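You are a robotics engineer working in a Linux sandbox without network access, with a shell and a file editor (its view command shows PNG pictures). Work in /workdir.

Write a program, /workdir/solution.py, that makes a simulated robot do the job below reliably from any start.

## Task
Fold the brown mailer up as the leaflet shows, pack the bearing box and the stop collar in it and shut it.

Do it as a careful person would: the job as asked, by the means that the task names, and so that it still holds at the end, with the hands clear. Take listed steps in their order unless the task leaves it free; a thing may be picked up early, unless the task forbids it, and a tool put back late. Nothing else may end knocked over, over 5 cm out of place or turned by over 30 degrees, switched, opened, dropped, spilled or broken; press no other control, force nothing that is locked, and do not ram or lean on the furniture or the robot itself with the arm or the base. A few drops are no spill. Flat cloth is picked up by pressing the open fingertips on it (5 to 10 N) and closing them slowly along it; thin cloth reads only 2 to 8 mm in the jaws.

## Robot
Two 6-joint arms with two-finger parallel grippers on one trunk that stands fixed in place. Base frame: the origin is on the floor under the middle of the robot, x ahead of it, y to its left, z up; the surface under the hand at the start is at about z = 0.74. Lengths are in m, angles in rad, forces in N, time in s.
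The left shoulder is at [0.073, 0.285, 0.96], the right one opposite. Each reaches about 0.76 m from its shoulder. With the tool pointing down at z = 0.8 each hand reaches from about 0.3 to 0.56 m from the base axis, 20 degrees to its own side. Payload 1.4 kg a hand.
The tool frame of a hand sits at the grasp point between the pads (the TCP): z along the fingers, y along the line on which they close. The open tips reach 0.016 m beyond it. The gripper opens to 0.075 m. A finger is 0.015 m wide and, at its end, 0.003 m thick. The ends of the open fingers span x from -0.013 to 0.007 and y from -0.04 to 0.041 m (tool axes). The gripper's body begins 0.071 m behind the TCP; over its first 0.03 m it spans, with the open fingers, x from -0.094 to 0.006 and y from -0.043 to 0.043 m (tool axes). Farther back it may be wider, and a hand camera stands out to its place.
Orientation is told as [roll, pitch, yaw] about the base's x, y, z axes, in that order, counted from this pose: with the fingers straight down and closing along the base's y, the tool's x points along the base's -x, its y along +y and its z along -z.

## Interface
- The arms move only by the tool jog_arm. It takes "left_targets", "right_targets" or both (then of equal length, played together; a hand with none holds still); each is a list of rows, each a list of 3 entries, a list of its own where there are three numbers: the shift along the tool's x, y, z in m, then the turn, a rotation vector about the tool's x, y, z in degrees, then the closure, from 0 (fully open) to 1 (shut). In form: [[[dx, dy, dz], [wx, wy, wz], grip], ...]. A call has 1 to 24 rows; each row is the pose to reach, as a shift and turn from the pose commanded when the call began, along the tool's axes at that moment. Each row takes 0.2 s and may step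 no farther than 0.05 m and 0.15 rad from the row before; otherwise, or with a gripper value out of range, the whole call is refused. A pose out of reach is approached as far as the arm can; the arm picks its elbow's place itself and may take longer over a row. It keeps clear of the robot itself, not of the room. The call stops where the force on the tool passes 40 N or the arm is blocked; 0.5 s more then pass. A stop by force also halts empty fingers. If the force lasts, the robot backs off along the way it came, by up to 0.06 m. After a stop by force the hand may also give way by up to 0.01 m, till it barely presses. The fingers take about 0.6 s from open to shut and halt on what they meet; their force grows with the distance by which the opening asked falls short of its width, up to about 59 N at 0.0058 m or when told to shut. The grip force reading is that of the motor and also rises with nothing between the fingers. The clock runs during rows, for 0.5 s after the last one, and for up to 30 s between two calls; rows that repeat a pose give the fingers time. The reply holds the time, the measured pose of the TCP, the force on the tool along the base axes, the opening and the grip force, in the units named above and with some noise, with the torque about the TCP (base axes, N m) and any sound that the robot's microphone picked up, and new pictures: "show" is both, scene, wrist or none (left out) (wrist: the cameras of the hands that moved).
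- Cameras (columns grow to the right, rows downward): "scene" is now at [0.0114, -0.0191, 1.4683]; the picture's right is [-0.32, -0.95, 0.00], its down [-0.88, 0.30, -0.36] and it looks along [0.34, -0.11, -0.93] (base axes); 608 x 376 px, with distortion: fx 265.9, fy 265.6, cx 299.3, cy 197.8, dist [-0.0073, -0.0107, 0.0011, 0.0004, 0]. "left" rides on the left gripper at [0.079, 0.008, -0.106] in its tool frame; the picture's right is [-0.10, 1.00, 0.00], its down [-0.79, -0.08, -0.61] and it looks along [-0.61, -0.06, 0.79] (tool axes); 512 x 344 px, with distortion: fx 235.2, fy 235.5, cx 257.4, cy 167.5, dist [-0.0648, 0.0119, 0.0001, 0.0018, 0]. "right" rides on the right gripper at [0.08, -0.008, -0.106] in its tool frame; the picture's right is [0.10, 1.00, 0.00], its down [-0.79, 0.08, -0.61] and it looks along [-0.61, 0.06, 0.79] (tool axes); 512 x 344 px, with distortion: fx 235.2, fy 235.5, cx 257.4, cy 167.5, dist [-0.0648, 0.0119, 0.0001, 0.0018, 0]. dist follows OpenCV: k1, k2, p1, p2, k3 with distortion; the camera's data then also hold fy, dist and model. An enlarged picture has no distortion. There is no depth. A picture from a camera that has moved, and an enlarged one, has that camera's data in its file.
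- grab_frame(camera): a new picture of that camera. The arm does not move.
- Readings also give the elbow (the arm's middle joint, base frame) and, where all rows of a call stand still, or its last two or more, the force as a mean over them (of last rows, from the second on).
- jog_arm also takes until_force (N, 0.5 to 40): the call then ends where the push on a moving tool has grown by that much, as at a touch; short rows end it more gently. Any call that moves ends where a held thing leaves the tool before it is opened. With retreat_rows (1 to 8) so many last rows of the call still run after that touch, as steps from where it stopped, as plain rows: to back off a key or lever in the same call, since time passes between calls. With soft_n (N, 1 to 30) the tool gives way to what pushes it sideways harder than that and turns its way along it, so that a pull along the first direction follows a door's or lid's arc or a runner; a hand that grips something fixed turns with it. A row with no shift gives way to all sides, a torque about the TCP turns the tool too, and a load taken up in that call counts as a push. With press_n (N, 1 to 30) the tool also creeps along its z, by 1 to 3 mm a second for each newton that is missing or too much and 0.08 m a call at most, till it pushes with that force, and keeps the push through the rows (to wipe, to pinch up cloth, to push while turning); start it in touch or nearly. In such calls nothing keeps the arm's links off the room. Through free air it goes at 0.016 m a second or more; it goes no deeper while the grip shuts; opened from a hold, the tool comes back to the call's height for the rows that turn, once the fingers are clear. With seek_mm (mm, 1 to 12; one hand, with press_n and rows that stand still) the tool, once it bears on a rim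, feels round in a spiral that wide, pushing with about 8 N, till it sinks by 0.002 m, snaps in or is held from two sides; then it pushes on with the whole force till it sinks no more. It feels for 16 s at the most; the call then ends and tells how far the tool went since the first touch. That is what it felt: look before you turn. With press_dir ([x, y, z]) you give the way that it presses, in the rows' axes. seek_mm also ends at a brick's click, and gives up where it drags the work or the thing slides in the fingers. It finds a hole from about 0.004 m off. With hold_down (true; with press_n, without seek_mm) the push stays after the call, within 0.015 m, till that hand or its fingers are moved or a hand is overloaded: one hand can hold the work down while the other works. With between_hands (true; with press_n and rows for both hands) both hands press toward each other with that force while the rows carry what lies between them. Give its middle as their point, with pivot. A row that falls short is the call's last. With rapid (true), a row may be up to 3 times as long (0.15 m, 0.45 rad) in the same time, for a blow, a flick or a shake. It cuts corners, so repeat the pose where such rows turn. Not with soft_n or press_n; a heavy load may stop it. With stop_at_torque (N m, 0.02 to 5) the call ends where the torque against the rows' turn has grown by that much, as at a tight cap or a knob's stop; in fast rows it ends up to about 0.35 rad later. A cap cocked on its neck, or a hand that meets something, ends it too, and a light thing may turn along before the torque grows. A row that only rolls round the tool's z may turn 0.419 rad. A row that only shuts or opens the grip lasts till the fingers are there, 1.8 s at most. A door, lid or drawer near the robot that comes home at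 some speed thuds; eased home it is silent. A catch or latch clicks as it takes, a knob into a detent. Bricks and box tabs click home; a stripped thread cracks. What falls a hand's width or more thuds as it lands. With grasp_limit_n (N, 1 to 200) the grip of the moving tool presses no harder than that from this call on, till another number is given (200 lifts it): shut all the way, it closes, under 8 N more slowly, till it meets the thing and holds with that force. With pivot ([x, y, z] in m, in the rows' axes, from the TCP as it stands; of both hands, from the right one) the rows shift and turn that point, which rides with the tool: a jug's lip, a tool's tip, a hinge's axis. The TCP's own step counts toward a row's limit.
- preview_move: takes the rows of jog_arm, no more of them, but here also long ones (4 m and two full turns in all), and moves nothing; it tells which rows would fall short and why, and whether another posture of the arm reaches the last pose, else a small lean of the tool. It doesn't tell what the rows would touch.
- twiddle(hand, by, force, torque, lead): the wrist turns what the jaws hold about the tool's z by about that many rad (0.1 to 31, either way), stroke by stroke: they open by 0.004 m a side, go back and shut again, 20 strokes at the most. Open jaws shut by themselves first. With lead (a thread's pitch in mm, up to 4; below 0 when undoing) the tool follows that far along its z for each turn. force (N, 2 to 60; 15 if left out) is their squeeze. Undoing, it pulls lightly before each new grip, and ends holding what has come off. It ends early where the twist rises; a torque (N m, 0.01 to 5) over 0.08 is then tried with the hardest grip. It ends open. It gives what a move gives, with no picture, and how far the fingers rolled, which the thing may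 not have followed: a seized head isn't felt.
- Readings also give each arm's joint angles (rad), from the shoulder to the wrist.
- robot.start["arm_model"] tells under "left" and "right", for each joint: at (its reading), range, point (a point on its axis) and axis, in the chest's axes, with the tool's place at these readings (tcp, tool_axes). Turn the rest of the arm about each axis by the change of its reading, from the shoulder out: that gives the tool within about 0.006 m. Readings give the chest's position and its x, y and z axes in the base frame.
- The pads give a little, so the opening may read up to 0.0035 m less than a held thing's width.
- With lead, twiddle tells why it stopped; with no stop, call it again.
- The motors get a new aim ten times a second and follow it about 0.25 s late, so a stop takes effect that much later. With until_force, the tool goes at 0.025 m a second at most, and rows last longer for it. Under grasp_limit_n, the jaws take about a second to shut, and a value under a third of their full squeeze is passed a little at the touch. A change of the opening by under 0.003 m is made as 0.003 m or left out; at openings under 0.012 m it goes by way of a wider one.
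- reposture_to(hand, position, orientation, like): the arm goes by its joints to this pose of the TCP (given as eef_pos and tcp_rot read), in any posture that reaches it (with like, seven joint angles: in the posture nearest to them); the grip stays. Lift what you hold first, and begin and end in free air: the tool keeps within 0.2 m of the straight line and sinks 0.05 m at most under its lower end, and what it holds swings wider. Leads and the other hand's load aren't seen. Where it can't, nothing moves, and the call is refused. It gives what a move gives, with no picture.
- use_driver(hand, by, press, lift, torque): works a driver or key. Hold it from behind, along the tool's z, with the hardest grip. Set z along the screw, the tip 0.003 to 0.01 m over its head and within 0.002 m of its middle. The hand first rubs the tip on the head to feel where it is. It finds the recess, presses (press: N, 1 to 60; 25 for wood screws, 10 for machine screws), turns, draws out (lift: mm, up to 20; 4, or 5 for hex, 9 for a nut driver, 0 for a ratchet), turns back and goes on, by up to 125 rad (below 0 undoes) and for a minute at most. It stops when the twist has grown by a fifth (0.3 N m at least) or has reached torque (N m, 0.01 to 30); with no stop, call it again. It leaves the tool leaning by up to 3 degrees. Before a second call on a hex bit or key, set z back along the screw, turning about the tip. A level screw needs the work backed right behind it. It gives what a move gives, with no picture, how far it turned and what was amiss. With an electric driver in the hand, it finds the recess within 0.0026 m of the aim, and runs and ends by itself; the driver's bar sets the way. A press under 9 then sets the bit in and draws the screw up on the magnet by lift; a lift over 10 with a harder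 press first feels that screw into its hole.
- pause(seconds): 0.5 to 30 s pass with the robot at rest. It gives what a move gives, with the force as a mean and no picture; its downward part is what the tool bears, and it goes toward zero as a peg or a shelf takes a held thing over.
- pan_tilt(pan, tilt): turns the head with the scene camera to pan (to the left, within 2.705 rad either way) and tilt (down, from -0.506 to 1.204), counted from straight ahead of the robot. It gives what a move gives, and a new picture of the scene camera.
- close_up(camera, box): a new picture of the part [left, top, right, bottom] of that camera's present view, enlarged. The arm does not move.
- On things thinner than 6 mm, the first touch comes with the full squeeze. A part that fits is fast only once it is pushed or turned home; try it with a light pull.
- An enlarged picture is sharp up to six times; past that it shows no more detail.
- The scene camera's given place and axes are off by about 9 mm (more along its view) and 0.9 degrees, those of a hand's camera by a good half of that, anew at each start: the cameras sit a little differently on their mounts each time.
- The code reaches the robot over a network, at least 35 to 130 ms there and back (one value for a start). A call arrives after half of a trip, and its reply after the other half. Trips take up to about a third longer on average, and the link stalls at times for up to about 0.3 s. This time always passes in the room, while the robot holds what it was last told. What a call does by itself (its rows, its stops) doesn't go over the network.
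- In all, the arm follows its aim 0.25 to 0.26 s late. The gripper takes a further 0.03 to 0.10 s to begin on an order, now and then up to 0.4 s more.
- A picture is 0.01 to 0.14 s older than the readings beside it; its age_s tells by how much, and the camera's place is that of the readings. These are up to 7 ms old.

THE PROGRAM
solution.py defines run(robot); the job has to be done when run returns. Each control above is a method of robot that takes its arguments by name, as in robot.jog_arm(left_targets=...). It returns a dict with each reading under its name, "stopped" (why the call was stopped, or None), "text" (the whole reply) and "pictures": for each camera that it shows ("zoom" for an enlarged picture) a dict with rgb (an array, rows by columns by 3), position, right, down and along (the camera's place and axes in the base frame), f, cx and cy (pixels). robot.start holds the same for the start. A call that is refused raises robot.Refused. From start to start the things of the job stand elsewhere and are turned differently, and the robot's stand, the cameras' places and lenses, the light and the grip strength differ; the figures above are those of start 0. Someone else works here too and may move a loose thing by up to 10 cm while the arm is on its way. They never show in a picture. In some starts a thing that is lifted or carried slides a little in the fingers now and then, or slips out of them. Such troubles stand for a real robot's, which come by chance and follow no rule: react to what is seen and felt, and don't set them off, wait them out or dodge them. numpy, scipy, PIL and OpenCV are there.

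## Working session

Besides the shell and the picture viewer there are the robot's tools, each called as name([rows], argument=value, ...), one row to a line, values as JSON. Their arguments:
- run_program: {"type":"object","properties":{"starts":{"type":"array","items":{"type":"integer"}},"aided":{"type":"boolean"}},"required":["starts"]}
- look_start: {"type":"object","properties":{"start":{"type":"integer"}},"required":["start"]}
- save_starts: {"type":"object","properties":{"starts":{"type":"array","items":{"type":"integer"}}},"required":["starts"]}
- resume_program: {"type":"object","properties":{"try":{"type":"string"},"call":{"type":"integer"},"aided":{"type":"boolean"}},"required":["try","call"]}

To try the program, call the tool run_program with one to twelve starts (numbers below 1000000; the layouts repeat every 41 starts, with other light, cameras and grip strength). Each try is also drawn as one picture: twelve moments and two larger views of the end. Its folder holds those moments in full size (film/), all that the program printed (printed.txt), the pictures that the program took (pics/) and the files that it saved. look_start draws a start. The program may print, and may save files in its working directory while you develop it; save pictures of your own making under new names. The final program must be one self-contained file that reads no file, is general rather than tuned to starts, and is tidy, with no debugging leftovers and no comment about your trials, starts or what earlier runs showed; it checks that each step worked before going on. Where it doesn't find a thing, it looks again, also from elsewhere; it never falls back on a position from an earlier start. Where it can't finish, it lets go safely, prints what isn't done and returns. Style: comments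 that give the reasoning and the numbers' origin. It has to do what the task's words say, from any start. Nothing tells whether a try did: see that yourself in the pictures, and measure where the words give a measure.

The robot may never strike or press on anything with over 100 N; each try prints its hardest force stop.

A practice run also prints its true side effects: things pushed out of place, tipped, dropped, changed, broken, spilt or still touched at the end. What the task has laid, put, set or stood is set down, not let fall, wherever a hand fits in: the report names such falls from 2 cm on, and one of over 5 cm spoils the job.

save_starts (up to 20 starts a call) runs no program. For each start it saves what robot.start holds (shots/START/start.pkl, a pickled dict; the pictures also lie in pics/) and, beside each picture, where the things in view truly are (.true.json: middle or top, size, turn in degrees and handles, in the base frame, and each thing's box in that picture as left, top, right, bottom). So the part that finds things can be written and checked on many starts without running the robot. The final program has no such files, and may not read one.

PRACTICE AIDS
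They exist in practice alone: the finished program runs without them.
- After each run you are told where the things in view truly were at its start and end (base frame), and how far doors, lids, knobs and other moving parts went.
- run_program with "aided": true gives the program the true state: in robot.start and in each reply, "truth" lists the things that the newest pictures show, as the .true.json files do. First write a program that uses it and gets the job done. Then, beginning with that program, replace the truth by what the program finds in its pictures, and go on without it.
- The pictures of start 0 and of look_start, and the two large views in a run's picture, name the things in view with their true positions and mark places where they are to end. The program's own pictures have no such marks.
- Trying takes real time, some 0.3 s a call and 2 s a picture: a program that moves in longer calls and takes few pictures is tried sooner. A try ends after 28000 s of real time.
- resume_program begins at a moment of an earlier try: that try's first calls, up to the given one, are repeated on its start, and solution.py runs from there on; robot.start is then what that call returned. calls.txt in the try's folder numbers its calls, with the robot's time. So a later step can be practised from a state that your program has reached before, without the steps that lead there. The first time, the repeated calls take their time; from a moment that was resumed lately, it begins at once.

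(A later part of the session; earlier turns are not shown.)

View /tmp/end_098.png

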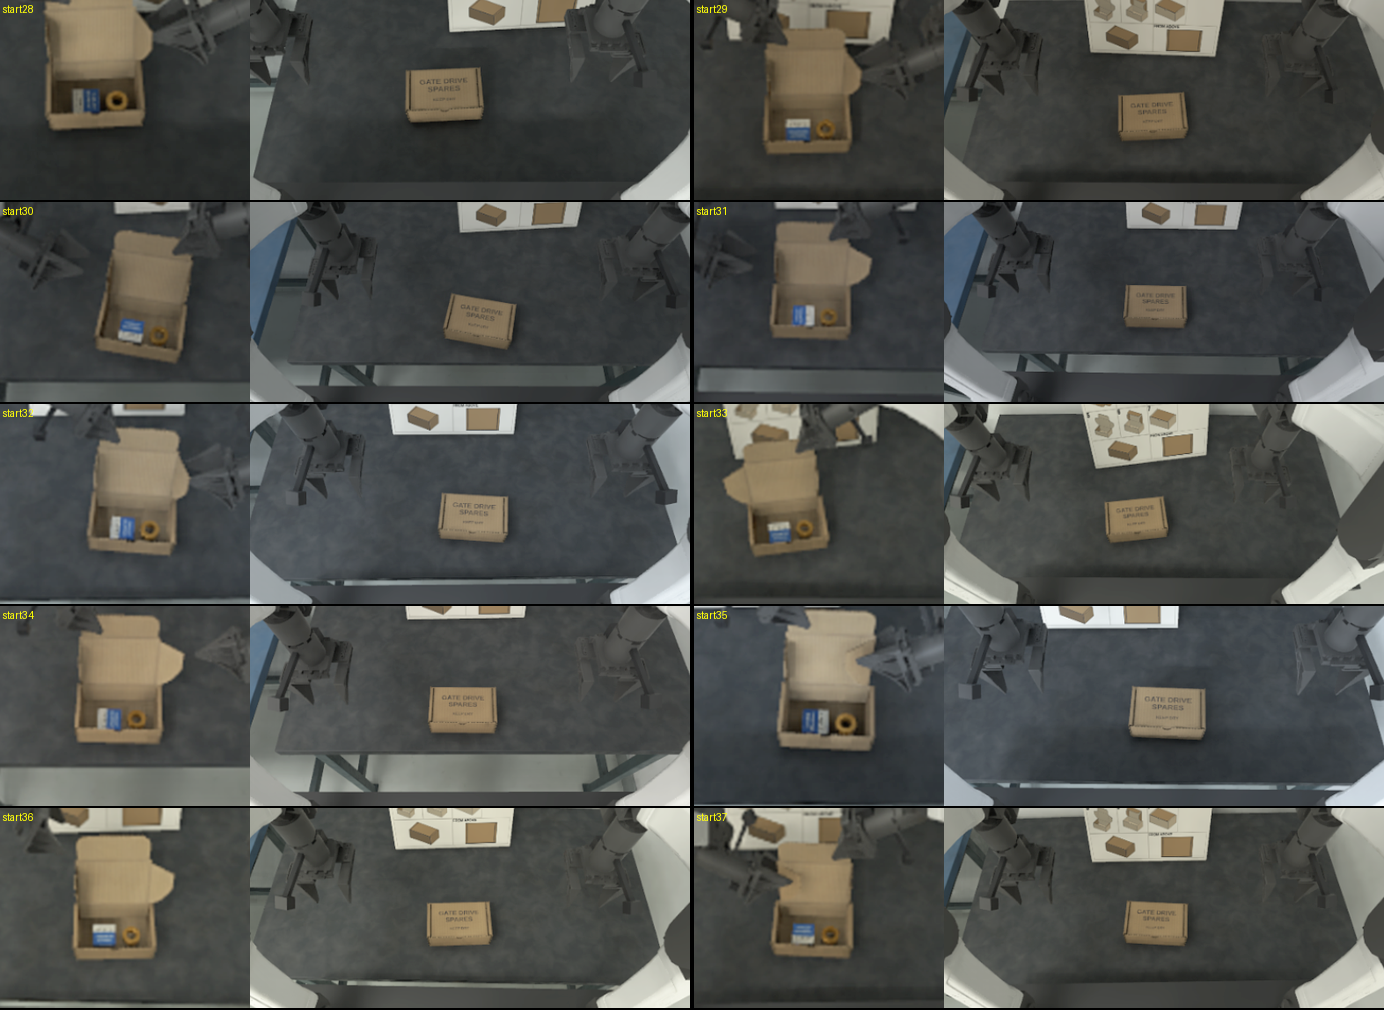

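run_program(starts=[38,39,40,1231,1234,1235,1244,1250,1251,1252,1253,1254])

```text
start 38: the program ran to its end; ended at 965 s after 522 calls; force stops 0; side effects: none; picture: runs/099_start38/film.png
truly, at the start (base frame, m): brown mailer middle [0.392, -0.019, 0.741], turned -9.0 degrees; bearing box middle [0.544, 0.471, 0.749], turned 97.0 degrees; brown mailer inside top [0.393, -0.015, 0.743], turned -9.0 degrees; stop collar middle [0.462, -0.173, 0.748], turned 116.0 degrees; brown mailer front wall middle [0.379, -0.106, 0.741], turned to 0.0 degrees (shut 90.0, open 0.0); brown mailer left front ear middle [0.265, -0.087, 0.741], turned to -0.0 degrees (shut 90.0, open 0.0); brown mailer tuck flap middle [0.43, 0.235, 0.741], turned to -0.0 degrees (shut 90.0, open 0.0); brown mailer left lid wing middle [0.314, 0.17, 0.741], turned to 0.0 degrees (shut 90.0, open 0.0); brown mailer right front ear middle [0.493, -0.122, 0.741], turned to -0.0 degrees (shut 90.0, open 0.0)
truly, at the end (base frame, m): brown mailer middle [0.371, 0.005, 0.741], turned -85.0 degrees; bearing box middle [0.361, 0.028, 0.752], turned 95.0 degrees; brown mailer left wall top middle [0.363, 0.095, 0.805], turned to 87.7 degrees (shut 90.0, open 0.0); brown mailer right wall top middle [0.378, -0.085, 0.805], turned to 87.0 degrees (shut 90.0, open 0.0); brown mailer left outer wall middle [0.363, 0.098, 0.773], turned to 89.6 degrees (shut 90.0, open 0.0); brown mailer right front ear middle [0.346, -0.087, 0.772], turned to 89.5 degrees (shut 90.0, open 0.0); brown mailer right outer wall middle [0.378, -0.088, 0.773], turned to 89.6 degrees (shut 90.0, open 0.0); brown mailer left front ear middle [0.332, 0.093, 0.772], turned to 89.5 degrees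 (shut 90.0, open 0.0); brown mailer left inner wall middle [0.364, 0.091, 0.774], turned to 91.6 degrees (shut 90.0, open 0.0); brown mailer left lid wing middle [0.365, 0.087, 0.779], turned to 90.5 degrees (shut 90.0, open 0.0); brown mailer right inner wall middle [0.378, -0.081, 0.774], turned to 92.3 degrees (shut 90.0, open 0.0); brown mailer right lid wing middle [0.378, -0.076, 0.779], turned to 89.8 degrees (shut 90.0, open 0.0); brown mailer lid middle [0.371, 0.005, 0.802], turned to 91.2 degrees (shut 90.0, open 0.0); brown mailer front wall middle [0.314, 0.001, 0.773], turned to 89.2 degrees (shut 90.0, open 0.0); brown mailer tuck flap middle [0.317, 0.001, 0.772], turned to 88.4 degrees (shut 90.0, open 0.0); brown mailer back wall middle [0.426, 0.01, 0.773], turned to 91.2 degrees (shut 90.0, open 0.0)
truly, parts that move: brown mailer front wall turns from 90 (shut) to 0 (open) degrees: 0 at the start, 0 to 161.6 on the way, 89.2 at the end; brown mailer left front ear turns from 90 (shut) to 0 (open) degrees: -0 at the start, -73.5 to 165.4 on the way, 89.5 at the end; brown mailer tuck flap turns from 90 (shut) to 0 (open) degrees: -0 at the start, -10.3 to 119.5 on the way, 88.4 at the end; brown mailer left lid wing turns from 90 (shut) to 0 (open) degrees: 0 at the start, 0 to 170.3 on the way, 90.5 at the end; brown mailer right front ear turns from 90 (shut) to 0 (open) degrees: -0 at the start, -73.5 to 160.3 on the way, 89.5 at the end; brown mailer left back ear turns from 90 (shut) to 0 (open) degrees: 0 at the start, -77.5 to 164.5 on the way, 89.5 at the end; brown mailer left outer wall turns from 90 (shut) to 0 (open) degrees: -0 at the start, -2 to 90.4 on the way, 89.6 at the end; brown mailer left wall top turns from 90 (shut) to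 0 (open) degrees: -0 at the start, -2.5 to 96.2 on the way, 87.7 at the end
lift_front was broken off: the finger did not catch the edge of the card
lift_front has not worked: front at 8 degrees, back at 41 degrees
The mailer is folded, packed and shut.

start 39: the program ran to its end; ended at 910 s after 497 calls; force stops 0; side effects: none; picture: runs/099_start39/film.png
truly, at the start (base frame, m): brown mailer middle [0.372, -0.109, 0.741], turned -109.0 degrees; bearing box middle [0.38, 0.301, 0.749], turned -173.0 degrees; brown mailer inside top [0.376, -0.111, 0.743], turned -109.0 degrees; stop collar middle [0.37, -0.409, 0.748], turned 89.0 degrees; brown mailer right back ear middle [0.418, -0.246, 0.741], turned to 0.0 degrees (shut 90.0, open 0.0); brown mailer right wall top middle [0.322, -0.261, 0.741], turned to 0.0 degrees (shut 90.0, open 0.0); brown mailer right outer wall middle [0.333, -0.228, 0.741], turned to -0.0 degrees (shut 90.0, open 0.0); brown mailer right inner wall middle [0.311, -0.293, 0.741], turned to 0.0 degrees (shut 90.0, open 0.0); brown mailer right lid wing middle [0.505, -0.265, 0.741], turned to 0.0 degrees (shut 90.0, open 0.0); brown mailer left front ear middle [0.327, 0.027, 0.741], turned to -0.0 degrees (shut 90.0, open 0.0); brown mailer right front ear middle [0.254, -0.191, 0.741], turned to -0.0 degrees (shut 90.0, open 0.0); brown mailer back wall middle [0.456, -0.137, 0.741], turned to -0.0 degrees (shut 90.0, open 0.0); brown mailer front wall middle [0.289, -0.082, 0.741], turned to 0.0 degrees (shut 90.0, open 0.0); brown mailer left outer wall middle [0.412, 0.009, 0.741], turned to -0.0 degrees (shut 90.0, open 0.0); brown mailer lid middle [0.538, -0.165, 0.741], turned to -0.0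 degrees (shut 90.0, open 0.0); brown mailer left wall top middle [0.423, 0.042, 0.741], turned to 0.0 degrees (shut 90.0, open 0.0)
truly, at the end (base frame, m): brown mailer middle [0.403, 0.004, 0.741], turned -90.0 degrees; bearing box middle [0.396, 0.025, 0.752], turned -179.0 degrees; brown mailer left wall top middle [0.403, 0.094, 0.805], turned to 88.9 degrees (shut 90.0, open 0.0); brown mailer right wall top middle [0.404, -0.086, 0.805], turned to 88.4 degrees (shut 90.0, open 0.0); brown mailer left front ear middle [0.371, 0.094, 0.772], turned to 89.5 degrees (shut 90.0, open 0.0); brown mailer left outer wall middle [0.403, 0.098, 0.773], turned to 89.6 degrees (shut 90.0, open 0.0); brown mailer right front ear middle [0.372, -0.086, 0.772], turned to 89.5 degrees (shut 90.0, open 0.0); brown mailer right outer wall middle [0.404, -0.089, 0.773], turned to 89.6 degrees (shut 90.0, open 0.0); brown mailer left inner wall middle [0.403, 0.091, 0.774], turned to 90.4 degrees (shut 90.0, open 0.0); brown mailer left lid wing middle [0.404, 0.086, 0.779], turned to 90.9 degrees (shut 90.0, open 0.0); brown mailer right lid wing middle [0.404, -0.078, 0.779], turned to 89.7 degrees (shut 90.0, open 0.0); brown mailer right inner wall middle [0.404, -0.082, 0.774], turned to 90.9 degrees (shut 90.0, open 0.0); brown mailer lid middle [0.403, 0.004, 0.802], turned to 91.2 degrees (shut 90.0, open 0.0); brown mailer front wall middle [0.346, 0.004, 0.773], turned to 89.2 degrees (shut 90.0, open 0.0); brown mailer tuck flap middle [0.349, 0.004, 0.772], turned to 88.4 degrees (shut 90.0, open 0.0); brown mailer back wall middle [0.459, 0.005, 0.773], turned to 91.2 degrees (shut 90.0, open 0.0)
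truly, parts that move: brown mailer right back ear turns from 90 (shut) to 0 (open) degrees: 0 at the start, -78.8 to 165 on the way, 89.5 at the end; brown mailer right wall top turns from 90 (shut) to 0 (open) degrees: 0 at the start, -1.7 to 97.9 on the way, 88.4 at the end; brown mailer right outer wall turns from 90 (shut) to 0 (open) degrees: -0 at the start, -1 to 90.4 on the way, 89.6 at the end; brown mailer right inner wall turns from 90 (shut) to 0 (open) degrees: 0 at the start, 0 to 108.3 on the way, 90.9 at the end; brown mailer right lid wing turns from 90 (shut) to 0 (open) degrees: 0 at the start, 0 to 167.3 on the way, 89.7 at the end; brown mailer left front ear turns from 90 (shut) to 0 (open) degrees: -0 at the start, -73.3 to 162.4 on the way, 89.5 at the end; brown mailer right front ear turns from 90 (shut) to 0 (open) degrees: -0 at the start, -73.3 to 155 on the way, 89.5 at the end; brown mailer back wall turns from 90 (shut) to 0 (open) degrees: -0 at the start, -0 to 162.6 on the way, 91.2 at the end
The mailer is folded, packed and shut.

start 40: the program ran to its end; ended at 951 s after 517 calls; force stops 0; side effects: none; picture: runs/099_start40/film.png
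truly, at the start (base frame, m): brown mailer middle [0.402, -0.028, 0.741], turned -63.0 degrees; bearing box middle [0.536, 0.287, 0.749], turned -86.0 degrees; brown mailer inside top [0.406, -0.026, 0.743], turned -63.0 degrees; stop collar middle [0.353, -0.32, 0.748], turned -107.0 degrees; brown mailer right front ear middle [0.376, -0.169, 0.741], turned to -0.0 degrees (shut 90.0, open 0.0); brown mailer right outer wall middle [0.458, -0.139, 0.741], turned to -0.0 degrees (shut 90.0, open 0.0); brown mailer right wall top middle [0.474, -0.171, 0.741], turned to 0.0 degrees (shut 90.0, open 0.0); brown mailer right inner wall middle [0.489, -0.201, 0.741], turned to 0.0 degrees (shut 90.0, open 0.0); brown mailer front wall middle [0.324, -0.067, 0.741], turned to 0.0 degrees (shut 90.0, open 0.0); brown mailer right back ear middle [0.531, -0.091, 0.741], turned to 0.0 degrees (shut 90.0, open 0.0); brown mailer back wall middle [0.481, 0.012, 0.741], turned to -0.0 degrees (shut 90.0, open 0.0); brown mailer left front ear middle [0.273, 0.036, 0.741], turned to -0.0 degrees (shut 90.0, open 0.0); brown mailer right lid wing middle [0.606, -0.043, 0.741], turned to 0.0 degrees (shut 90.0, open 0.0); brown mailer left outer wall middle [0.346, 0.084, 0.741], turned to -0.0 degrees (shut 90.0, open 0.0); brown mailer left inner wall middle [0.315, 0.146, 0.741], turned to 0.0 degrees (shut 90.0, open 0.0); brown mailer lid middle [0.558, 0.051, 0.741], turned to -0.0 degrees (shut 90.0, open 0.0)
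truly, at the end (base frame, m): brown mailer middle [0.37, 0.004, 0.741], turned -87.0 degrees; bearing box middle [0.36, 0.025, 0.752], turned -87.0 degrees; brown mailer left wall top middle [0.364, 0.094, 0.805], turned to 87.1 degrees (shut 90.0, open 0.0); brown mailer right wall top middle [0.375, -0.086, 0.805], turned to 88.7 degrees (shut 90.0, open 0.0); brown mailer left outer wall middle [0.364, 0.098, 0.773], turned to 89.6 degrees (shut 90.0, open 0.0); brown mailer right outer wall middle [0.375, -0.089, 0.773], turned to 89.6 degrees (shut 90.0, open 0.0); brown mailer right front ear middle [0.343, -0.087, 0.772], turned to 89.5 degrees (shut 90.0, open 0.0); brown mailer left front ear middle [0.332, 0.092, 0.772], turned to 89.5 degrees (shut 90.0, open 0.0); brown mailer left inner wall middle [0.364, 0.091, 0.774], turned to 92.3 degrees (shut 90.0, open 0.0); brown mailer left lid wing middle [0.366, 0.086, 0.779], turned to 91.1 degrees (shut 90.0, open 0.0); brown mailer right inner wall middle [0.375, -0.082, 0.774], turned to 90.7 degrees (shut 90.0, open 0.0); brown mailer right lid wing middle [0.375, -0.077, 0.779], turned to 90.8 degrees (shut 90.0, open 0.0); brown mailer lid middle [0.37, 0.004, 0.802], turned to 91.2 degrees (shut 90.0, open 0.0); brown mailer front wall middle [0.313, 0.001, 0.773], turned to 89.2 degrees (shut 90.0, open 0.0); brown mailer tuck flap middle [0.316, 0.001, 0.772], turned to 88.4 degrees (shut 90.0, open 0.0); brown mailer back wall middle [0.425, 0.008, 0.773], turned to 91.2 degrees (shut 90.0, open 0.0)
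truly, parts that move: brown mailer right front ear turns from 90 (shut) to 0 (open) degrees: -0 at the start, -71.5 to 156.6 on the way, 89.5 at the end; brown mailer right outer wall turns from 90 (shut) to 0 (open) degrees: -0 at the start, -1.4 to 90.4 on the way, 89.6 at the end; brown mailer right wall top turns from 90 (shut) to 0 (open) degrees: 0 at the start, -0.3 to 97.9 on the way, 88.7 at the end; brown mailer right inner wall turns from 90 (shut) to 0 (open) degrees: 0 at the start, -0.1 to 107.4 on the way, 90.7 at the end; brown mailer front wall turns from 90 (shut) to 0 (open) degrees: 0 at the start, 0 to 160 on the way, 89.2 at the end; brown mailer right back ear turns from 90 (shut) to 0 (open) degrees: 0 at the start, -78.8 to 165.3 on the way, 89.5 at the end; brown mailer back wall turns from 90 (shut) to 0 (open) degrees: -0 at the start, -0.1 to 162.6 on the way, 91.2 at the end; brown mailer left front ear turns from 90 (shut) to 0 (open) degrees: -0 at the start, -71.5 to 163.1 on the way, 89.5 at the end
The mailer is folded, packed and shut.

start 1231: the program ran to its end; ended at 1064 s after 574 calls; force stops 0; side effects: none; picture: runs/099_start1231/film.png
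truly, at the start (base frame, m): brown mailer middle [0.28, -0.018, 0.741], turned -105.0 degrees; bearing box middle [0.327, 0.3, 0.749], turned 162.0 degrees; brown mailer inside top [0.284, -0.019, 0.743], turned -105.0 degrees; stop collar middle [0.461, -0.359, 0.748], turned 2.0 degrees; brown mailer left inner wall middle [0.331, 0.17, 0.741], turned to 0.0 degrees (shut 90.0, open 0.0); brown mailer left wall top middle [0.322, 0.137, 0.741], turned to 0.0 degrees (shut 90.0, open 0.0); brown mailer left outer wall middle [0.313, 0.103, 0.741], turned to -0.0 degrees (shut 90.0, open 0.0); brown mailer left back ear middle [0.394, 0.07, 0.741], turned to 0.0 degrees (shut 90.0, open 0.0); brown mailer left front ear middle [0.227, 0.116, 0.741], turned to -0.0 degrees (shut 90.0, open 0.0); brown mailer left lid wing middle [0.476, 0.038, 0.741], turned to 0.0 degrees (shut 90.0, open 0.0); brown mailer back wall middle [0.365, -0.041, 0.741], turned to -0.0 degrees (shut 90.0, open 0.0); brown mailer front wall middle [0.195, 0.005, 0.741], turned to 0.0 degrees (shut 90.0, open 0.0); brown mailer lid middle [0.448, -0.064, 0.741], turned to -0.0 degrees (shut 90.0, open 0.0); brown mailer tuck flap middle [0.528, -0.085, 0.741], turned to -0.0 degrees (shut 90.0, open 0.0); brown mailer right back ear middle [0.333, -0.151, 0.741], turned to 0.0 degrees (shut 90.0, open 0.0); brown mailer right outer wall middle [0.247, -0.138, 0.741], turned to -0.0 degrees (shut 90.0, open 0.0)
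truly, at the end (base frame, m): brown mailer middle [0.38, -0.023, 0.741], turned -90.0 degrees; bearing box middle [0.375, -0.002, 0.752], turned 90.0 degrees; brown mailer left wall top middle [0.38, 0.067, 0.805], turned to 87.0 degrees (shut 90.0, open 0.0); brown mailer right wall top middle [0.379, -0.114, 0.805], turned to 82.4 degrees (shut 90.0, open 0.0); brown mailer left outer wall middle [0.38, 0.07, 0.773], turned to 89.6 degrees (shut 90.0, open 0.0); brown mailer left front ear middle [0.348, 0.067, 0.772], turned to 89.5 degrees (shut 90.0, open 0.0); brown mailer right outer wall middle [0.379, -0.117, 0.773], turned to 89.6 degrees (shut 90.0, open 0.0); brown mailer right front ear middle [0.347, -0.113, 0.772], turned to 89.5 degrees (shut 90.0, open 0.0); brown mailer left inner wall middle [0.38, 0.063, 0.774], turned to 92.3 degrees (shut 90.0, open 0.0); brown mailer right inner wall middle [0.379, -0.11, 0.774], turned to 96.9 degrees (shut 90.0, open 0.0); brown mailer left lid wing middle [0.381, 0.058, 0.779], turned to 91.4 degrees (shut 90.0, open 0.0); brown mailer right lid wing middle [0.38, -0.105, 0.779], turned to 90.2 degrees (shut 90.0, open 0.0); brown mailer lid middle [0.38, -0.023, 0.802], turned to 91.2 degrees (shut 90.0, open 0.0); brown mailer front wall middle [0.323, -0.023, 0.773], turned to 89.2 degrees (shut 90.0, open 0.0); brown mailer tuck flap middle [0.326, -0.023, 0.772], turned to 88.4 degrees (shut 90.0, open 0.0); brown mailer back wall middle [0.435, -0.024, 0.773], turned to 91.2 degrees (shut 90.0, open 0.0)
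truly, parts that move: brown mailer left inner wall turns from 90 (shut) to 0 (open) degrees: 0 at the start, 0 to 110.6 on the way, 92.3 at the end; brown mailer left wall top turns from 90 (shut) to 0 (open) degrees: 0 at the start, -0.9 to 97.9 on the way, 87 at the end; brown mailer left outer wall turns from 90 (shut) to 0 (open) degrees: -0 at the start, -1.6 to 90.4 on the way, 89.6 at the end; brown mailer left back ear turns from 90 (shut) to 0 (open) degrees: 0 at the start, -78.2 to 170.3 on the way, 89.5 at the end; brown mailer left front ear turns from 90 (shut) to 0 (open) degrees: -0 at the start, -73.9 to 166.3 on the way, 89.5 at the end; brown mailer left lid wing turns from 90 (shut) to 0 (open) degrees: 0 at the start, 0 to 170.6 on the way, 91.4 at the end; brown mailer back wall turns from 90 (shut) to 0 (open) degrees: -0 at the start, -0 to 162.3 on the way, 91.2 at the end; brown mailer front wall turns from 90 (shut) to 0 (open) degrees: 0 at the start, 0 to 162.1 on the way, 89.2 at the end
side_wall was broken off: stopped in row 2 (right hand): the held thing left the tool; the commanded pose is now the measured one
press_home has not worked: right outer at 78 degrees
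press_home was broken off: stopped in row 4 (right hand): the held thing left the tool; the commanded pose is now the measured one
press_home has not worked: right outer at 33 degrees
press_home was broken off: a pose was out of reach
The mailer is folded, packed and shut.

start 1234: the program ran to its end; ended at 991 s after 547 calls; force stops 0; side effects: none; picture: runs/099_start1234/film.png
truly, at the start (base frame, m): brown mailer middle [0.382, -0.137, 0.741], turned 38.0 degrees; bearing box middle [0.399, 0.26, 0.749], turned 148.0 degrees; brown mailer inside top [0.38, -0.134, 0.743], turned 38.0 degrees; stop collar middle [0.259, -0.421, 0.748], turned -137.0 degrees; brown mailer lid middle [0.276, 0.001, 0.741], turned to -0.0 degrees (shut 90.0, open 0.0); brown mailer tuck flap middle [0.225, 0.067, 0.741], turned to -0.0 degrees (shut 90.0, open 0.0); brown mailer right lid wing middle [0.359, 0.066, 0.741], turned to 0.0 degrees (shut 90.0, open 0.0); brown mailer back wall middle [0.328, -0.067, 0.741], turned to -0.0 degrees (shut 90.0, open 0.0); brown mailer left lid wing middle [0.192, -0.063, 0.741], turned to 0.0 degrees (shut 90.0, open 0.0); brown mailer left wall top middle [0.256, -0.234, 0.741], turned to 0.0 degrees (shut 90.0, open 0.0); brown mailer left inner wall middle [0.229, -0.255, 0.741], turned to 0.0 degrees (shut 90.0, open 0.0); brown mailer left front ear middle [0.344, -0.276, 0.741], turned to -0.0 degrees (shut 90.0, open 0.0); brown mailer left outer wall middle [0.284, -0.213, 0.741], turned to -0.0 degrees (shut 90.0, open 0.0); brown mailer right back ear middle [0.42, 0.002, 0.741], turned to 0.0 degrees (shut 90.0, open 0.0); brown mailer left back ear middle [0.238, -0.138, 0.741], turned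 to 0.0 degrees (shut 90.0, open 0.0); brown mailer front wall middle [0.436, -0.206, 0.741], turned to 0.0 degrees (shut 90.0, open 0.0)
truly, at the end (base frame, m): brown mailer middle [0.383, -0.028, 0.741], turned -91.0 degrees; bearing box middle [0.378, -0.006, 0.752], turned 179.0 degrees; brown mailer right wall top middle [0.381, -0.119, 0.805], turned to 87.0 degrees (shut 90.0, open 0.0); brown mailer left wall top middle [0.385, 0.062, 0.805], turned to 87.4 degrees (shut 90.0, open 0.0); brown mailer right outer wall middle [0.381, -0.122, 0.773], turned to 89.6 degrees (shut 90.0, open 0.0); brown mailer right front ear middle [0.349, -0.118, 0.772], turned to 89.5 degrees (shut 90.0, open 0.0); brown mailer left front ear middle [0.353, 0.062, 0.772], turned to 89.5 degrees (shut 90.0, open 0.0); brown mailer left outer wall middle [0.385, 0.065, 0.773], turned to 89.6 degrees (shut 90.0, open 0.0); brown mailer right inner wall middle [0.381, -0.115, 0.774], turned to 92.3 degrees (shut 90.0, open 0.0); brown mailer right lid wing middle [0.382, -0.11, 0.779], turned to 90.3 degrees (shut 90.0, open 0.0); brown mailer left inner wall middle [0.385, 0.058, 0.774], turned to 91.9 degrees (shut 90.0, open 0.0); brown mailer left lid wing middle [0.386, 0.053, 0.779], turned to 91.1 degrees (shut 90.0, open 0.0); brown mailer lid middle [0.383, -0.028, 0.802], turned to 91.2 degrees (shut 90.0, open 0.0); brown mailer front wall middle [0.326, -0.027, 0.773], turned to 89.2 degrees (shut 90.0, open 0.0); brown mailer tuck flap middle [0.329, -0.027, 0.772], turned to 88.4 degrees (shut 90.0, open 0.0); brown mailer back wall middle [0.439, -0.03, 0.773], turned to 91.2 degrees (shut 90.0, open 0.0)
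truly, parts that move: brown mailer lid turns from 90 (shut) to 0 (open) degrees: -0 at the start, -64.1 to 91.2 on the way, 91.2 at the end; brown mailer tuck flap turns from 90 (shut) to 0 (open) degrees: -0 at the start, -7.1 to 120.5 on the way, 88.4 at the end; brown mailer right lid wing turns from 90 (shut) to 0 (open) degrees: 0 at the start, 0 to 170.1 on the way, 90.3 at the end; brown mailer back wall turns from 90 (shut) to 0 (open) degrees: -0 at the start, -0.1 to 162.5 on the way, 91.2 at the end; brown mailer left lid wing turns from 90 (shut) to 0 (open) degrees: 0 at the start, 0 to 169 on the way, 91.1 at the end; brown mailer left wall top turns from 90 (shut) to 0 (open) degrees: 0 at the start, -0.4 to 97.8 on the way, 87.4 at the end; brown mailer left inner wall turns from 90 (shut) to 0 (open) degrees: 0 at the start, -0.2 to 109.9 on the way, 91.9 at the end; brown mailer left front ear turns from 90 (shut) to 0 (open) degrees: -0 at the start, -71.4 to 169 on the way, 89.5 at the end
park was broken off: stopped in row 7 (left hand): the held thing left the tool; the commanded pose is now the measured one
stow was broken off: stopped in row 8 (left hand): the held thing left the tool; the commanded pose is now the measured one
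The mailer is folded, packed and shut.

start 1235: the program ran to its end; ended at 514 s after 269 calls; force stops 0; side effects: none; picture: runs/099_start1235/film.png
truly, at the start (base frame, m): brown mailer middle [0.248, 0.018, 0.741], turned -114.0 degrees; bearing box middle [0.2, 0.354, 0.749], turned -53.0 degrees; brown mailer inside top [0.252, 0.016, 0.743], turned -114.0 degrees; stop collar middle [0.353, -0.4, 0.748], turned 164.0 degrees; brown mailer left outer wall middle [0.3, 0.132, 0.741], turned to -0.0 degrees (shut 90.0, open 0.0); brown mailer left wall top middle [0.314, 0.164, 0.741], turned to 0.0 degrees (shut 90.0, open 0.0); brown mailer left back ear middle [0.374, 0.087, 0.741], turned to 0.0 degrees (shut 90.0, open 0.0); brown mailer left inner wall middle [0.328, 0.195, 0.741], turned to 0.0 degrees (shut 90.0, open 0.0); brown mailer left front ear middle [0.217, 0.159, 0.741], turned to -0.0 degrees (shut 90.0, open 0.0); brown mailer back wall middle [0.328, -0.019, 0.741], turned to -0.0 degrees (shut 90.0, open 0.0); brown mailer right back ear middle [0.279, -0.123, 0.741], turned to 0.0 degrees (shut 90.0, open 0.0); brown mailer right lid wing middle [0.363, -0.15, 0.741], turned to 0.0 degrees (shut 90.0, open 0.0); brown mailer left lid wing middle [0.451, 0.041, 0.741], turned to 0.0 degrees (shut 90.0, open 0.0); brown mailer front wall middle [0.168, 0.054, 0.741], turned to 0.0 degrees (shut 90.0, open 0.0); brown mailer right outer wall middle [0.196, -0.096, 0.741], turned to -0.0 degrees (shut 90.0, open 0.0); brown mailer right wall top middle [0.182, -0.127, 0.741], turned to 0.0 degrees (shut 90.0, open 0.0)
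truly, at the end (base frame, m): brown mailer middle [0.419, -0.076, 0.742], turned -106.0 degrees; bearing box middle [0.322, 0.398, 0.749], turned -119.0 degrees; brown mailer inside top [0.423, -0.077, 0.743], turned -106.0 degrees; stop collar middle [0.336, -0.438, 0.748], turned 165.0 degrees; brown mailer right lid wing middle [0.46, -0.195, 0.858], turned to 21.5 degrees (shut 90.0, open 0.0); brown mailer right inner wall middle [0.365, -0.262, 0.742], turned to -0.0 degrees (shut 90.0, open 0.0); brown mailer right wall top middle [0.375, -0.229, 0.742], turned to -0.0 degrees (shut 90.0, open 0.0); brown mailer left front ear middle [0.37, 0.058, 0.752], turned to 0.0 degrees (shut 90.0, open 0.0); brown mailer left inner wall middle [0.473, 0.111, 0.741], turned to 0.3 degrees (shut 90.0, open 0.0); brown mailer right back ear middle [0.46, -0.2, 0.772], turned to -44.5 degrees (shut 90.0, open 0.0); brown mailer right outer wall middle [0.385, -0.196, 0.742], turned to 0.0 degrees (shut 90.0, open 0.0); brown mailer left wall top middle [0.464, 0.078, 0.742], turned to -0.3 degrees (shut 90.0, open 0.0); brown mailer right front ear middle [0.306, -0.162, 0.752], turned to 0.0 degrees (shut 90.0, open 0.0); brown mailer left lid wing middle [0.525, 0.003, 0.854], turned to 1.2 degrees (shut 90.0, open 0.0); brown mailer left outer wall middle [0.454, 0.045, 0.742], turned to -0.0 degrees (shut 90.0, open 0.0); brown mailer tuck flap middle [0.531, -0.108, 0.928], turned to -1.2 degrees (shut 90.0, open 0.0)
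truly, parts that move: brown mailer left outer wall turns from 90 (shut) to 0 (open) degrees: -0 at the start, -0.1 to 2.1 on the way, -0 at the end; brown mailer left wall top turns from 90 (shut) to 0 (open) degrees: 0 at the start, -0.4 to 1 on the way, -0.3 at the end; brown mailer left back ear turns from 90 (shut) to 0 (open) degrees: 0 at the start, -77.8 to 0.1 on the way, -44.5 at the end; brown mailer left inner wall turns from 90 (shut) to 0 (open) degrees: 0 at the start, -0.4 to 0.8 on the way, 0.3 at the end; brown mailer left front ear turns from 90 (shut) to 0 (open) degrees: -0 at the start, -0 to 0.1 on the way, 0 at the end; brown mailer back wall turns from 90 (shut) to 0 (open) degrees: -0 at the start, -0 to 162.3 on the way, 90.7 at the end; brown mailer right back ear turns from 90 (shut) to 0 (open) degrees: 0 at the start, -77.9 to 0.1 on the way, -44.5 at the end; brown mailer right lid wing turns from 90 (shut) to 0 (open) degrees: 0 at the start, 0 to 47.3 on the way, 21.5 at the end
fold_front has not worked: front at 20 degrees, back at 96 degrees, lid at -32 degrees
fold_front has not worked: front at 20 degrees, back at 90 degrees, lid at -24 degrees
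fold_front has not worked: front at 20 degrees, back at 92 degrees, lid at -27 degrees
fold_front has not worked: front at 20 degrees, back at 92 degrees, lid at -27 degrees
Gave up: the step fold_front did not succeed. Not done: fold front right, ear in right back, ear in left back, ear in right front, ear in left front, stand walls left, side wall left, press home left, side wall right, press home right, packing, fold wing left, fold wing right, shut right.

start 1244: the program ran to its end; ended at 1003 s after 539 calls; force stops 0; side effects: none; picture: runs/099_start1244/film.png
truly, at the start (base frame, m): brown mailer middle [0.541, -0.015, 0.741], turned 137.0 degrees; bearing box middle [0.402, 0.22, 0.749], turned -139.0 degrees; brown mailer inside top [0.539, -0.018, 0.743], turned 137.0 degrees; stop collar middle [0.383, -0.339, 0.748], turned 79.0 degrees; brown mailer tuck flap middle [0.366, -0.204, 0.741], turned to -0.0 degrees (shut 90.0, open 0.0); brown mailer right lid wing middle [0.345, -0.072, 0.741], turned to 0.0 degrees (shut 90.0, open 0.0); brown mailer lid middle [0.422, -0.143, 0.741], turned to -0.0 degrees (shut 90.0, open 0.0); brown mailer right back ear middle [0.398, 0.0, 0.741], turned to 0.0 degrees (shut 90.0, open 0.0); brown mailer back wall middle [0.481, -0.08, 0.741], turned to -0.0 degrees (shut 90.0, open 0.0); brown mailer left lid wing middle [0.499, -0.215, 0.741], turned to 0.0 degrees (shut 90.0, open 0.0); brown mailer left back ear middle [0.566, -0.157, 0.741], turned to 0.0 degrees (shut 90.0, open 0.0); brown mailer right outer wall middle [0.45, 0.07, 0.741], turned to -0.0 degrees (shut 90.0, open 0.0); brown mailer right wall top middle [0.424, 0.094, 0.741], turned to 0.0 degrees (shut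 90.0, open 0.0); brown mailer right inner wall middle [0.399, 0.117, 0.741], turned to 0.0 degrees (shut 90.0, open 0.0); brown mailer left outer wall middle [0.633, -0.101, 0.741], turned to -0.0 degrees (shut 90.0, open 0.0); brown mailer right front ear middle [0.516, 0.126, 0.741], turned to -0.0 degrees (shut 90.0, open 0.0)
truly, at the end (base frame, m): brown mailer middle [0.39, -0.011, 0.741], turned -88.0 degrees; bearing box middle [0.384, 0.01, 0.752], turned -178.0 degrees; brown mailer right wall top middle [0.393, -0.101, 0.805], turned to 88.7 degrees (shut 90.0, open 0.0); brown mailer left wall top middle [0.387, 0.079, 0.805], turned to 86.6 degrees (shut 90.0, open 0.0); brown mailer right front ear middle [0.361, -0.102, 0.772], turned to 89.5 degrees (shut 90.0, open 0.0); brown mailer right outer wall middle [0.393, -0.105, 0.773], turned to 89.6 degrees (shut 90.0, open 0.0); brown mailer left outer wall middle [0.387, 0.082, 0.773], turned to 89.6 degrees (shut 90.0, open 0.0); brown mailer left front ear middle [0.355, 0.078, 0.772], turned to 89.5 degrees (shut 90.0, open 0.0); brown mailer right inner wall middle [0.393, -0.097, 0.774], turned to 90.7 degrees (shut 90.0, open 0.0); brown mailer left inner wall middle [0.387, 0.075, 0.774], turned to 92.7 degrees (shut 90.0, open 0.0); brown mailer right lid wing middle [0.394, -0.092, 0.779], turned to 91.6 degrees (shut 90.0, open 0.0); brown mailer left lid wing middle [0.388, 0.07, 0.779], turned to 92.5 degrees (shut 90.0, open 0.0); brown mailer lid middle [0.39, -0.011, 0.802], turned to 91.2 degrees (shut 90.0, open 0.0); brown mailer front wall middle [0.333, -0.013, 0.773], turned to 89.2 degrees (shut 90.0, open 0.0); brown mailer tuck flap middle [0.336, -0.013, 0.772], turned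 to 88.4 degrees (shut 90.0, open 0.0); brown mailer back wall middle [0.446, -0.009, 0.773], turned to 91.2 degrees (shut 90.0, open 0.0)
truly, parts that move: brown mailer tuck flap turns from 90 (shut) to 0 (open) degrees: -0 at the start, -8.3 to 123.5 on the way, 88.4 at the end; brown mailer right lid wing turns from 90 (shut) to 0 (open) degrees: 0 at the start, 0 to 170.3 on the way, 91.6 at the end; brown mailer lid turns from 90 (shut) to 0 (open) degrees: -0 at the start, -61.9 to 91.2 on the way, 91.2 at the end; brown mailer right back ear turns from 90 (shut) to 0 (open) degrees: 0 at the start, -78.2 to 172 on the way, 89.5 at the end; brown mailer back wall turns from 90 (shut) to 0 (open) degrees: -0 at the start, -0.1 to 162.3 on the way, 91.2 at the end; brown mailer left lid wing turns from 90 (shut) to 0 (open) degrees: 0 at the start, 0 to 171.8 on the way, 92.5 at the end; brown mailer left back ear turns from 90 (shut) to 0 (open) degrees: 0 at the start, -78.2 to 167.2 on the way, 89.5 at the end; brown mailer right outer wall turns from 90 (shut) to 0 (open) degrees: -0 at the start, -2 to 90.4 on the way, 89.6 at the end
lift_back was broken off: the finger did not catch the edge of the card
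lift_back has not worked: back at -0 degrees
The mailer is folded, packed and shut.

start 1250: the program ran to its end; ended at 1018 s after 547 calls; force stops 0; side effects: none; picture: runs/099_start1250/film.png
truly, at the start (base frame, m): brown mailer middle [0.396, -0.191, 0.741], turned 29.0 degrees; bearing box middle [0.628, 0.224, 0.749], turned -86.0 degrees; brown mailer inside top [0.394, -0.188, 0.743], turned 29.0 degrees; stop collar middle [0.606, -0.318, 0.748], turned -142.0 degrees; brown mailer left front ear middle [0.337, -0.322, 0.741], turned to -0.0 degrees (shut 90.0, open 0.0); brown mailer left outer wall middle [0.287, -0.251, 0.741], turned to -0.0 degrees (shut 90.0, open 0.0); brown mailer left wall top middle [0.256, -0.268, 0.741], turned to -0.0 degrees (shut 90.0, open 0.0); brown mailer left inner wall middle [0.226, -0.285, 0.741], turned to -0.0 degrees (shut 90.0, open 0.0); brown mailer front wall middle [0.439, -0.268, 0.741], turned to 0.0 degrees (shut 90.0, open 0.0); brown mailer left back ear middle [0.254, -0.171, 0.741], turned to 0.0 degrees (shut 90.0, open 0.0); brown mailer back wall middle [0.354, -0.114, 0.741], turned to -0.0 degrees (shut 90.0, open 0.0); brown mailer right front ear middle [0.539, -0.212, 0.741], turned to -0.0 degrees (shut 90.0, open 0.0); brown mailer left lid wing middle [0.22, -0.089, 0.741], turned to 0.0 degrees (shut 90.0, open 0.0); brown mailer right outer wall middle [0.506, -0.131, 0.741], turned to -0.0 degrees (shut 90.0, open 0.0); brown mailer lid middle [0.312, -0.038, 0.741], turned to -0.0 degrees (shut 90.0, open 0.0); brown mailer right back ear middle [0.455, -0.06, 0.741], turned to 0.0 degrees (shut 90.0, open 0.0)
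truly, at the end (base frame, m): brown mailer middle [0.365, -0.025, 0.741], turned -90.0 degrees; bearing box middle [0.361, -0.003, 0.752], turned -90.0 degrees; brown mailer right wall top middle [0.365, -0.115, 0.805], turned to 87.5 degrees (shut 90.0, open 0.0); brown mailer left wall top middle [0.365, 0.066, 0.805], turned to 89.2 degrees (shut 90.0, open 0.0); brown mailer right outer wall middle [0.365, -0.118, 0.773], turned to 89.6 degrees (shut 90.0, open 0.0); brown mailer right front ear middle [0.333, -0.115, 0.772], turned to 89.5 degrees (shut 90.0, open 0.0); brown mailer right inner wall middle [0.365, -0.111, 0.774], turned to 91.9 degrees (shut 90.0, open 0.0); brown mailer right lid wing middle [0.366, -0.107, 0.779], turned to 90.2 degrees (shut 90.0, open 0.0); brown mailer left outer wall middle [0.365, 0.069, 0.773], turned to 89.6 degrees (shut 90.0, open 0.0); brown mailer left front ear middle [0.334, 0.066, 0.772], turned to 89.5 degrees (shut 90.0, open 0.0); brown mailer left inner wall middle [0.365, 0.062, 0.774], turned to 90.2 degrees (shut 90.0, open 0.0); brown mailer left lid wing middle [0.366, 0.056, 0.779], turned to 92.5 degrees (shut 90.0, open 0.0); brown mailer lid middle [0.366, -0.025, 0.802], turned to 91.2 degrees (shut 90.0, open 0.0); brown mailer front wall middle [0.308, -0.024, 0.773], turned to 89.2 degrees (shut 90.0, open 0.0); brown mailer tuck flap middle [0.311, -0.024, 0.772], turned to 88.4 degrees (shut 90.0, open 0.0); brown mailer back wall middle [0.421, -0.025, 0.773], turned to 91.2 degrees (shut 90.0, open 0.0)
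truly, parts that move: brown mailer left front ear turns from 90 (shut) to 0 (open) degrees: -0 at the start, -72 to 165.9 on the way, 89.5 at the end; brown mailer left outer wall turns from 90 (shut) to 0 (open) degrees: -0 at the start, -1 to 90.4 on the way, 89.6 at the end; brown mailer left wall top turns from 90 (shut) to 0 (open) degrees: -0 at the start, -0.5 to 98 on the way, 89.2 at the end; brown mailer left inner wall turns from 90 (shut) to 0 (open) degrees: -0 at the start, -0 to 108.9 on the way, 90.2 at the end; brown mailer front wall turns from 90 (shut) to 0 (open) degrees: 0 at the start, -0.8 to 160 on the way, 89.2 at the end; brown mailer left back ear turns from 90 (shut) to 0 (open) degrees: 0 at the start, -78.8 to 163.3 on the way, 89.5 at the end; brown mailer back wall turns from 90 (shut) to 0 (open) degrees: -0 at the start, -0 to 162.5 on the way, 91.2 at the end; brown mailer right front ear turns from 90 (shut) to 0 (open) degrees: -0 at the start, -72 to 163.6 on the way, 89.5 at the end
The mailer is folded, packed and shut.

start 1251: the program ran to its end; ended at 1108 s after 593 calls; force stops 0; side effects: none; picture: runs/099_start1251/film.png
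truly, at the start (base frame, m): brown mailer middle [0.297, -0.15, 0.741], turned -91.0 degrees; bearing box middle [0.437, 0.158, 0.749], turned -86.0 degrees; brown mailer inside top [0.301, -0.15, 0.743], turned -91.0 degrees; stop collar middle [0.372, -0.384, 0.748], turned -163.0 degrees; brown mailer right outer wall middle [0.295, -0.275, 0.741], turned to -0.0 degrees (shut 90.0, open 0.0); brown mailer right wall top middle [0.294, -0.309, 0.741], turned to 0.0 degrees (shut 90.0, open 0.0); brown mailer right inner wall middle [0.294, -0.344, 0.741], turned to 0.0 degrees (shut 90.0, open 0.0); brown mailer right front ear middle [0.208, -0.263, 0.741], turned to -0.0 degrees (shut 90.0, open 0.0); brown mailer right back ear middle [0.382, -0.266, 0.741], turned to 0.0 degrees (shut 90.0, open 0.0); brown mailer front wall middle [0.209, -0.148, 0.741], turned to 0.0 degrees (shut 90.0, open 0.0); brown mailer back wall middle [0.385, -0.151, 0.741], turned to -0.0 degrees (shut 90.0, open 0.0); brown mailer right lid wing middle [0.47, -0.258, 0.741], turned to 0.0 degrees (shut 90.0, open 0.0); brown mailer lid middle [0.471, -0.153, 0.741], turned to -0.0 degrees (shut 90.0, open 0.0); brown mailer left outer wall middle [0.299, -0.025, 0.741], turned to -0.0 degrees (shut 90.0, open 0.0); brown mailer left front ear middle [0.212, -0.033, 0.741], turned to -0.0 degrees (shut 90.0, open 0.0); brown mailer left back ear middle [0.385, -0.036, 0.741], turned to 0.0 degrees (shut 90.0, open 0.0)
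truly, at the end (base frame, m): brown mailer middle [0.372, -0.011, 0.741], turned -89.0 degrees; bearing box middle [0.367, 0.01, 0.752], turned 1.0 degrees; brown mailer left wall top middle [0.371, 0.08, 0.805], turned to 87.4 degrees (shut 90.0, open 0.0); brown mailer right wall top middle [0.374, -0.101, 0.805], turned to 87.1 degrees (shut 90.0, open 0.0); brown mailer left outer wall middle [0.371, 0.083, 0.773], turned to 89.6 degrees (shut 90.0, open 0.0); brown mailer right outer wall middle [0.374, -0.104, 0.773], turned to 89.6 degrees (shut 90.0, open 0.0); brown mailer left front ear middle [0.339, 0.079, 0.772], turned to 89.5 degrees (shut 90.0, open 0.0); brown mailer right front ear middle [0.342, -0.101, 0.772], turned to 89.5 degrees (shut 90.0, open 0.0); brown mailer left inner wall middle [0.371, 0.076, 0.774], turned to 91.9 degrees (shut 90.0, open 0.0); brown mailer left lid wing middle [0.372, 0.071, 0.779], turned to 91.7 degrees (shut 90.0, open 0.0); brown mailer right inner wall middle [0.374, -0.097, 0.774], turned to 92.3 degrees (shut 90.0, open 0.0); brown mailer right lid wing middle [0.374, -0.092, 0.779], turned to 90.3 degrees (shut 90.0, open 0.0); brown mailer lid middle [0.373, -0.011, 0.802], turned to 91.2 degrees (shut 90.0, open 0.0); brown mailer front wall middle [0.315, -0.011, 0.773], turned to 89.2 degrees (shut 90.0, open 0.0); brown mailer tuck flap middle [0.318, -0.011, 0.772], turned to 88.4 degrees (shut 90.0, open 0.0); brown mailer back wall middle [0.428, -0.01, 0.773], turned to 91.2 degrees (shut 90.0, open 0.0)
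truly, parts that move: brown mailer right outer wall turns from 90 (shut) to 0 (open) degrees: -0 at the start, -0.8 to 90.4 on the way, 89.6 at the end; brown mailer right wall top turns from 90 (shut) to 0 (open) degrees: 0 at the start, -1.7 to 98 on the way, 87.1 at the end; brown mailer right inner wall turns from 90 (shut) to 0 (open) degrees: 0 at the start, 0 to 109.9 on the way, 92.3 at the end; brown mailer right front ear turns from 90 (shut) to 0 (open) degrees: -0 at the start, -66 to 154.6 on the way, 89.5 at the end; brown mailer right back ear turns from 90 (shut) to 0 (open) degrees: 0 at the start, -77.1 to 161.4 on the way, 89.5 at the end; brown mailer front wall turns from 90 (shut) to 0 (open) degrees: 0 at the start, 0 to 158.4 on the way, 89.2 at the end; brown mailer back wall turns from 90 (shut) to 0 (open) degrees: -0 at the start, -0 to 161.9 on the way, 91.2 at the end; brown mailer right lid wing turns from 90 (shut) to 0 (open) degrees: 0 at the start, 0 to 170.4 on the way, 90.3 at the end
side_wall has not worked: left outer at 51 degrees, lid at -22 degrees
press_home has not worked: left outer at 90 degrees
The mailer is folded, packed and shut.

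start 1252: the program ran to its end; ended at 1004 s after 548 calls; force stops 0; side effects: none; picture: runs/099_start1252/film.png
truly, at the start (base frame, m): brown mailer middle [0.284, -0.023, 0.741], turned -117.0 degrees; bearing box middle [0.476, 0.315, 0.749], turned 137.0 degrees; brown mailer inside top [0.287, -0.025, 0.743], turned -117.0 degrees; stop collar middle [0.321, -0.251, 0.748], turned 112.0 degrees; brown mailer left outer wall middle [0.339, 0.089, 0.741], turned to -0.0 degrees (shut 90.0, open 0.0); brown mailer left wall top middle [0.355, 0.12, 0.741], turned to 0.0 degrees (shut 90.0, open 0.0); brown mailer left front ear middle [0.257, 0.119, 0.741], turned to -0.0 degrees (shut 90.0, open 0.0); brown mailer left inner wall middle [0.37, 0.151, 0.741], turned to 0.0 degrees (shut 90.0, open 0.0); brown mailer left back ear middle [0.412, 0.041, 0.741], turned to 0.0 degrees (shut 90.0, open 0.0); brown mailer front wall middle [0.205, 0.016, 0.741], turned to 0.0 degrees (shut 90.0, open 0.0); brown mailer right back ear middle [0.31, -0.164, 0.741], turned to 0.0 degrees (shut 90.0, open 0.0); brown mailer back wall middle [0.363, -0.062, 0.741], turned to -0.0 degrees (shut 90.0, open 0.0); brown mailer right outer wall middle [0.228, -0.135, 0.741], turned to -0.0 degrees (shut 90.0, open 0.0); brown mailer right wall top middle [0.212, -0.166, 0.741], turned to 0.0 degrees (shut 90.0, open 0.0); brown mailer right lid wing middle [0.393, -0.195, 0.741], turned to 0.0 degrees (shut 90.0, open 0.0); brown mailer lid middle [0.44, -0.101, 0.741], turned to -0.0 degrees (shut 90.0, open 0.0)
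truly, at the end (base frame, m): brown mailer middle [0.357, -0.013, 0.741], turned -87.0 degrees; bearing box middle [0.347, 0.008, 0.752], turned -177.0 degrees; brown mailer left wall top middle [0.351, 0.077, 0.805], turned to 90.1 degrees (shut 90.0, open 0.0); brown mailer right wall top middle [0.362, -0.103, 0.805], turned to 88.5 degrees (shut 90.0, open 0.0); brown mailer left outer wall middle [0.351, 0.081, 0.773], turned to 89.6 degrees (shut 90.0, open 0.0); brown mailer right outer wall middle [0.362, -0.106, 0.773], turned to 89.6 degrees (shut 90.0, open 0.0); brown mailer right front ear middle [0.33, -0.105, 0.772], turned to 89.5 degrees (shut 90.0, open 0.0); brown mailer left front ear middle [0.32, 0.075, 0.772], turned to 89.5 degrees (shut 90.0, open 0.0); brown mailer left inner wall middle [0.352, 0.073, 0.774], turned to 89.2 degrees (shut 90.0, open 0.0); brown mailer left lid wing middle [0.353, 0.069, 0.779], turned to 91.3 degrees (shut 90.0, open 0.0); brown mailer right lid wing middle [0.362, -0.095, 0.779], turned to 89.6 degrees (shut 90.0, open 0.0); brown mailer right inner wall middle [0.362, -0.099, 0.774], turned to 90.9 degrees (shut 90.0, open 0.0); brown mailer lid middle [0.357, -0.013, 0.802], turned to 91.2 degrees (shut 90.0, open 0.0); brown mailer front wall middle [0.3, -0.016, 0.773], turned to 89.2 degrees (shut 90.0, open 0.0); brown mailer tuck flap middle [0.303, -0.016, 0.772], turned to 88.4 degrees (shut 90.0, open 0.0); brown mailer back wall middle [0.412, -0.01, 0.773], turned to 91.2 degrees (shut 90.0, open 0.0)
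truly, parts that move: brown mailer left outer wall turns from 90 (shut) to 0 (open) degrees: -0 at the start, -2.3 to 90.4 on the way, 89.6 at the end; brown mailer left wall top turns from 90 (shut) to 0 (open) degrees: 0 at the start, -0.5 to 98 on the way, 90.1 at the end; brown mailer left front ear turns from 90 (shut) to 0 (open) degrees: -0 at the start, -73.4 to 163.5 on the way, 89.5 at the end; brown mailer left inner wall turns from 90 (shut) to 0 (open) degrees: 0 at the start, -0.1 to 107.9 on the way, 89.2 at the end; brown mailer left back ear turns from 90 (shut) to 0 (open) degrees: 0 at the start, -78.6 to 169.9 on the way, 89.5 at the end; brown mailer front wall turns from 90 (shut) to 0 (open) degrees: 0 at the start, 0 to 160.6 on the way, 89.2 at the end; brown mailer right back ear turns from 90 (shut) to 0 (open) degrees: 0 at the start, -78.6 to 161.9 on the way, 89.5 at the end; brown mailer back wall turns from 90 (shut) to 0 (open) degrees: -0 at the start, -0 to 162.4 on the way, 91.2 at the end
lift_front was broken off: the finger did not catch the edge of the card
lift_front has not worked: front at 4 degrees, back at 40 degrees
The mailer is folded, packed and shut.

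start 1253: the program ran to its end; ended at 1018 s after 529 calls; force stops 0; side effects: none; picture: runs/099_start1253/film.png
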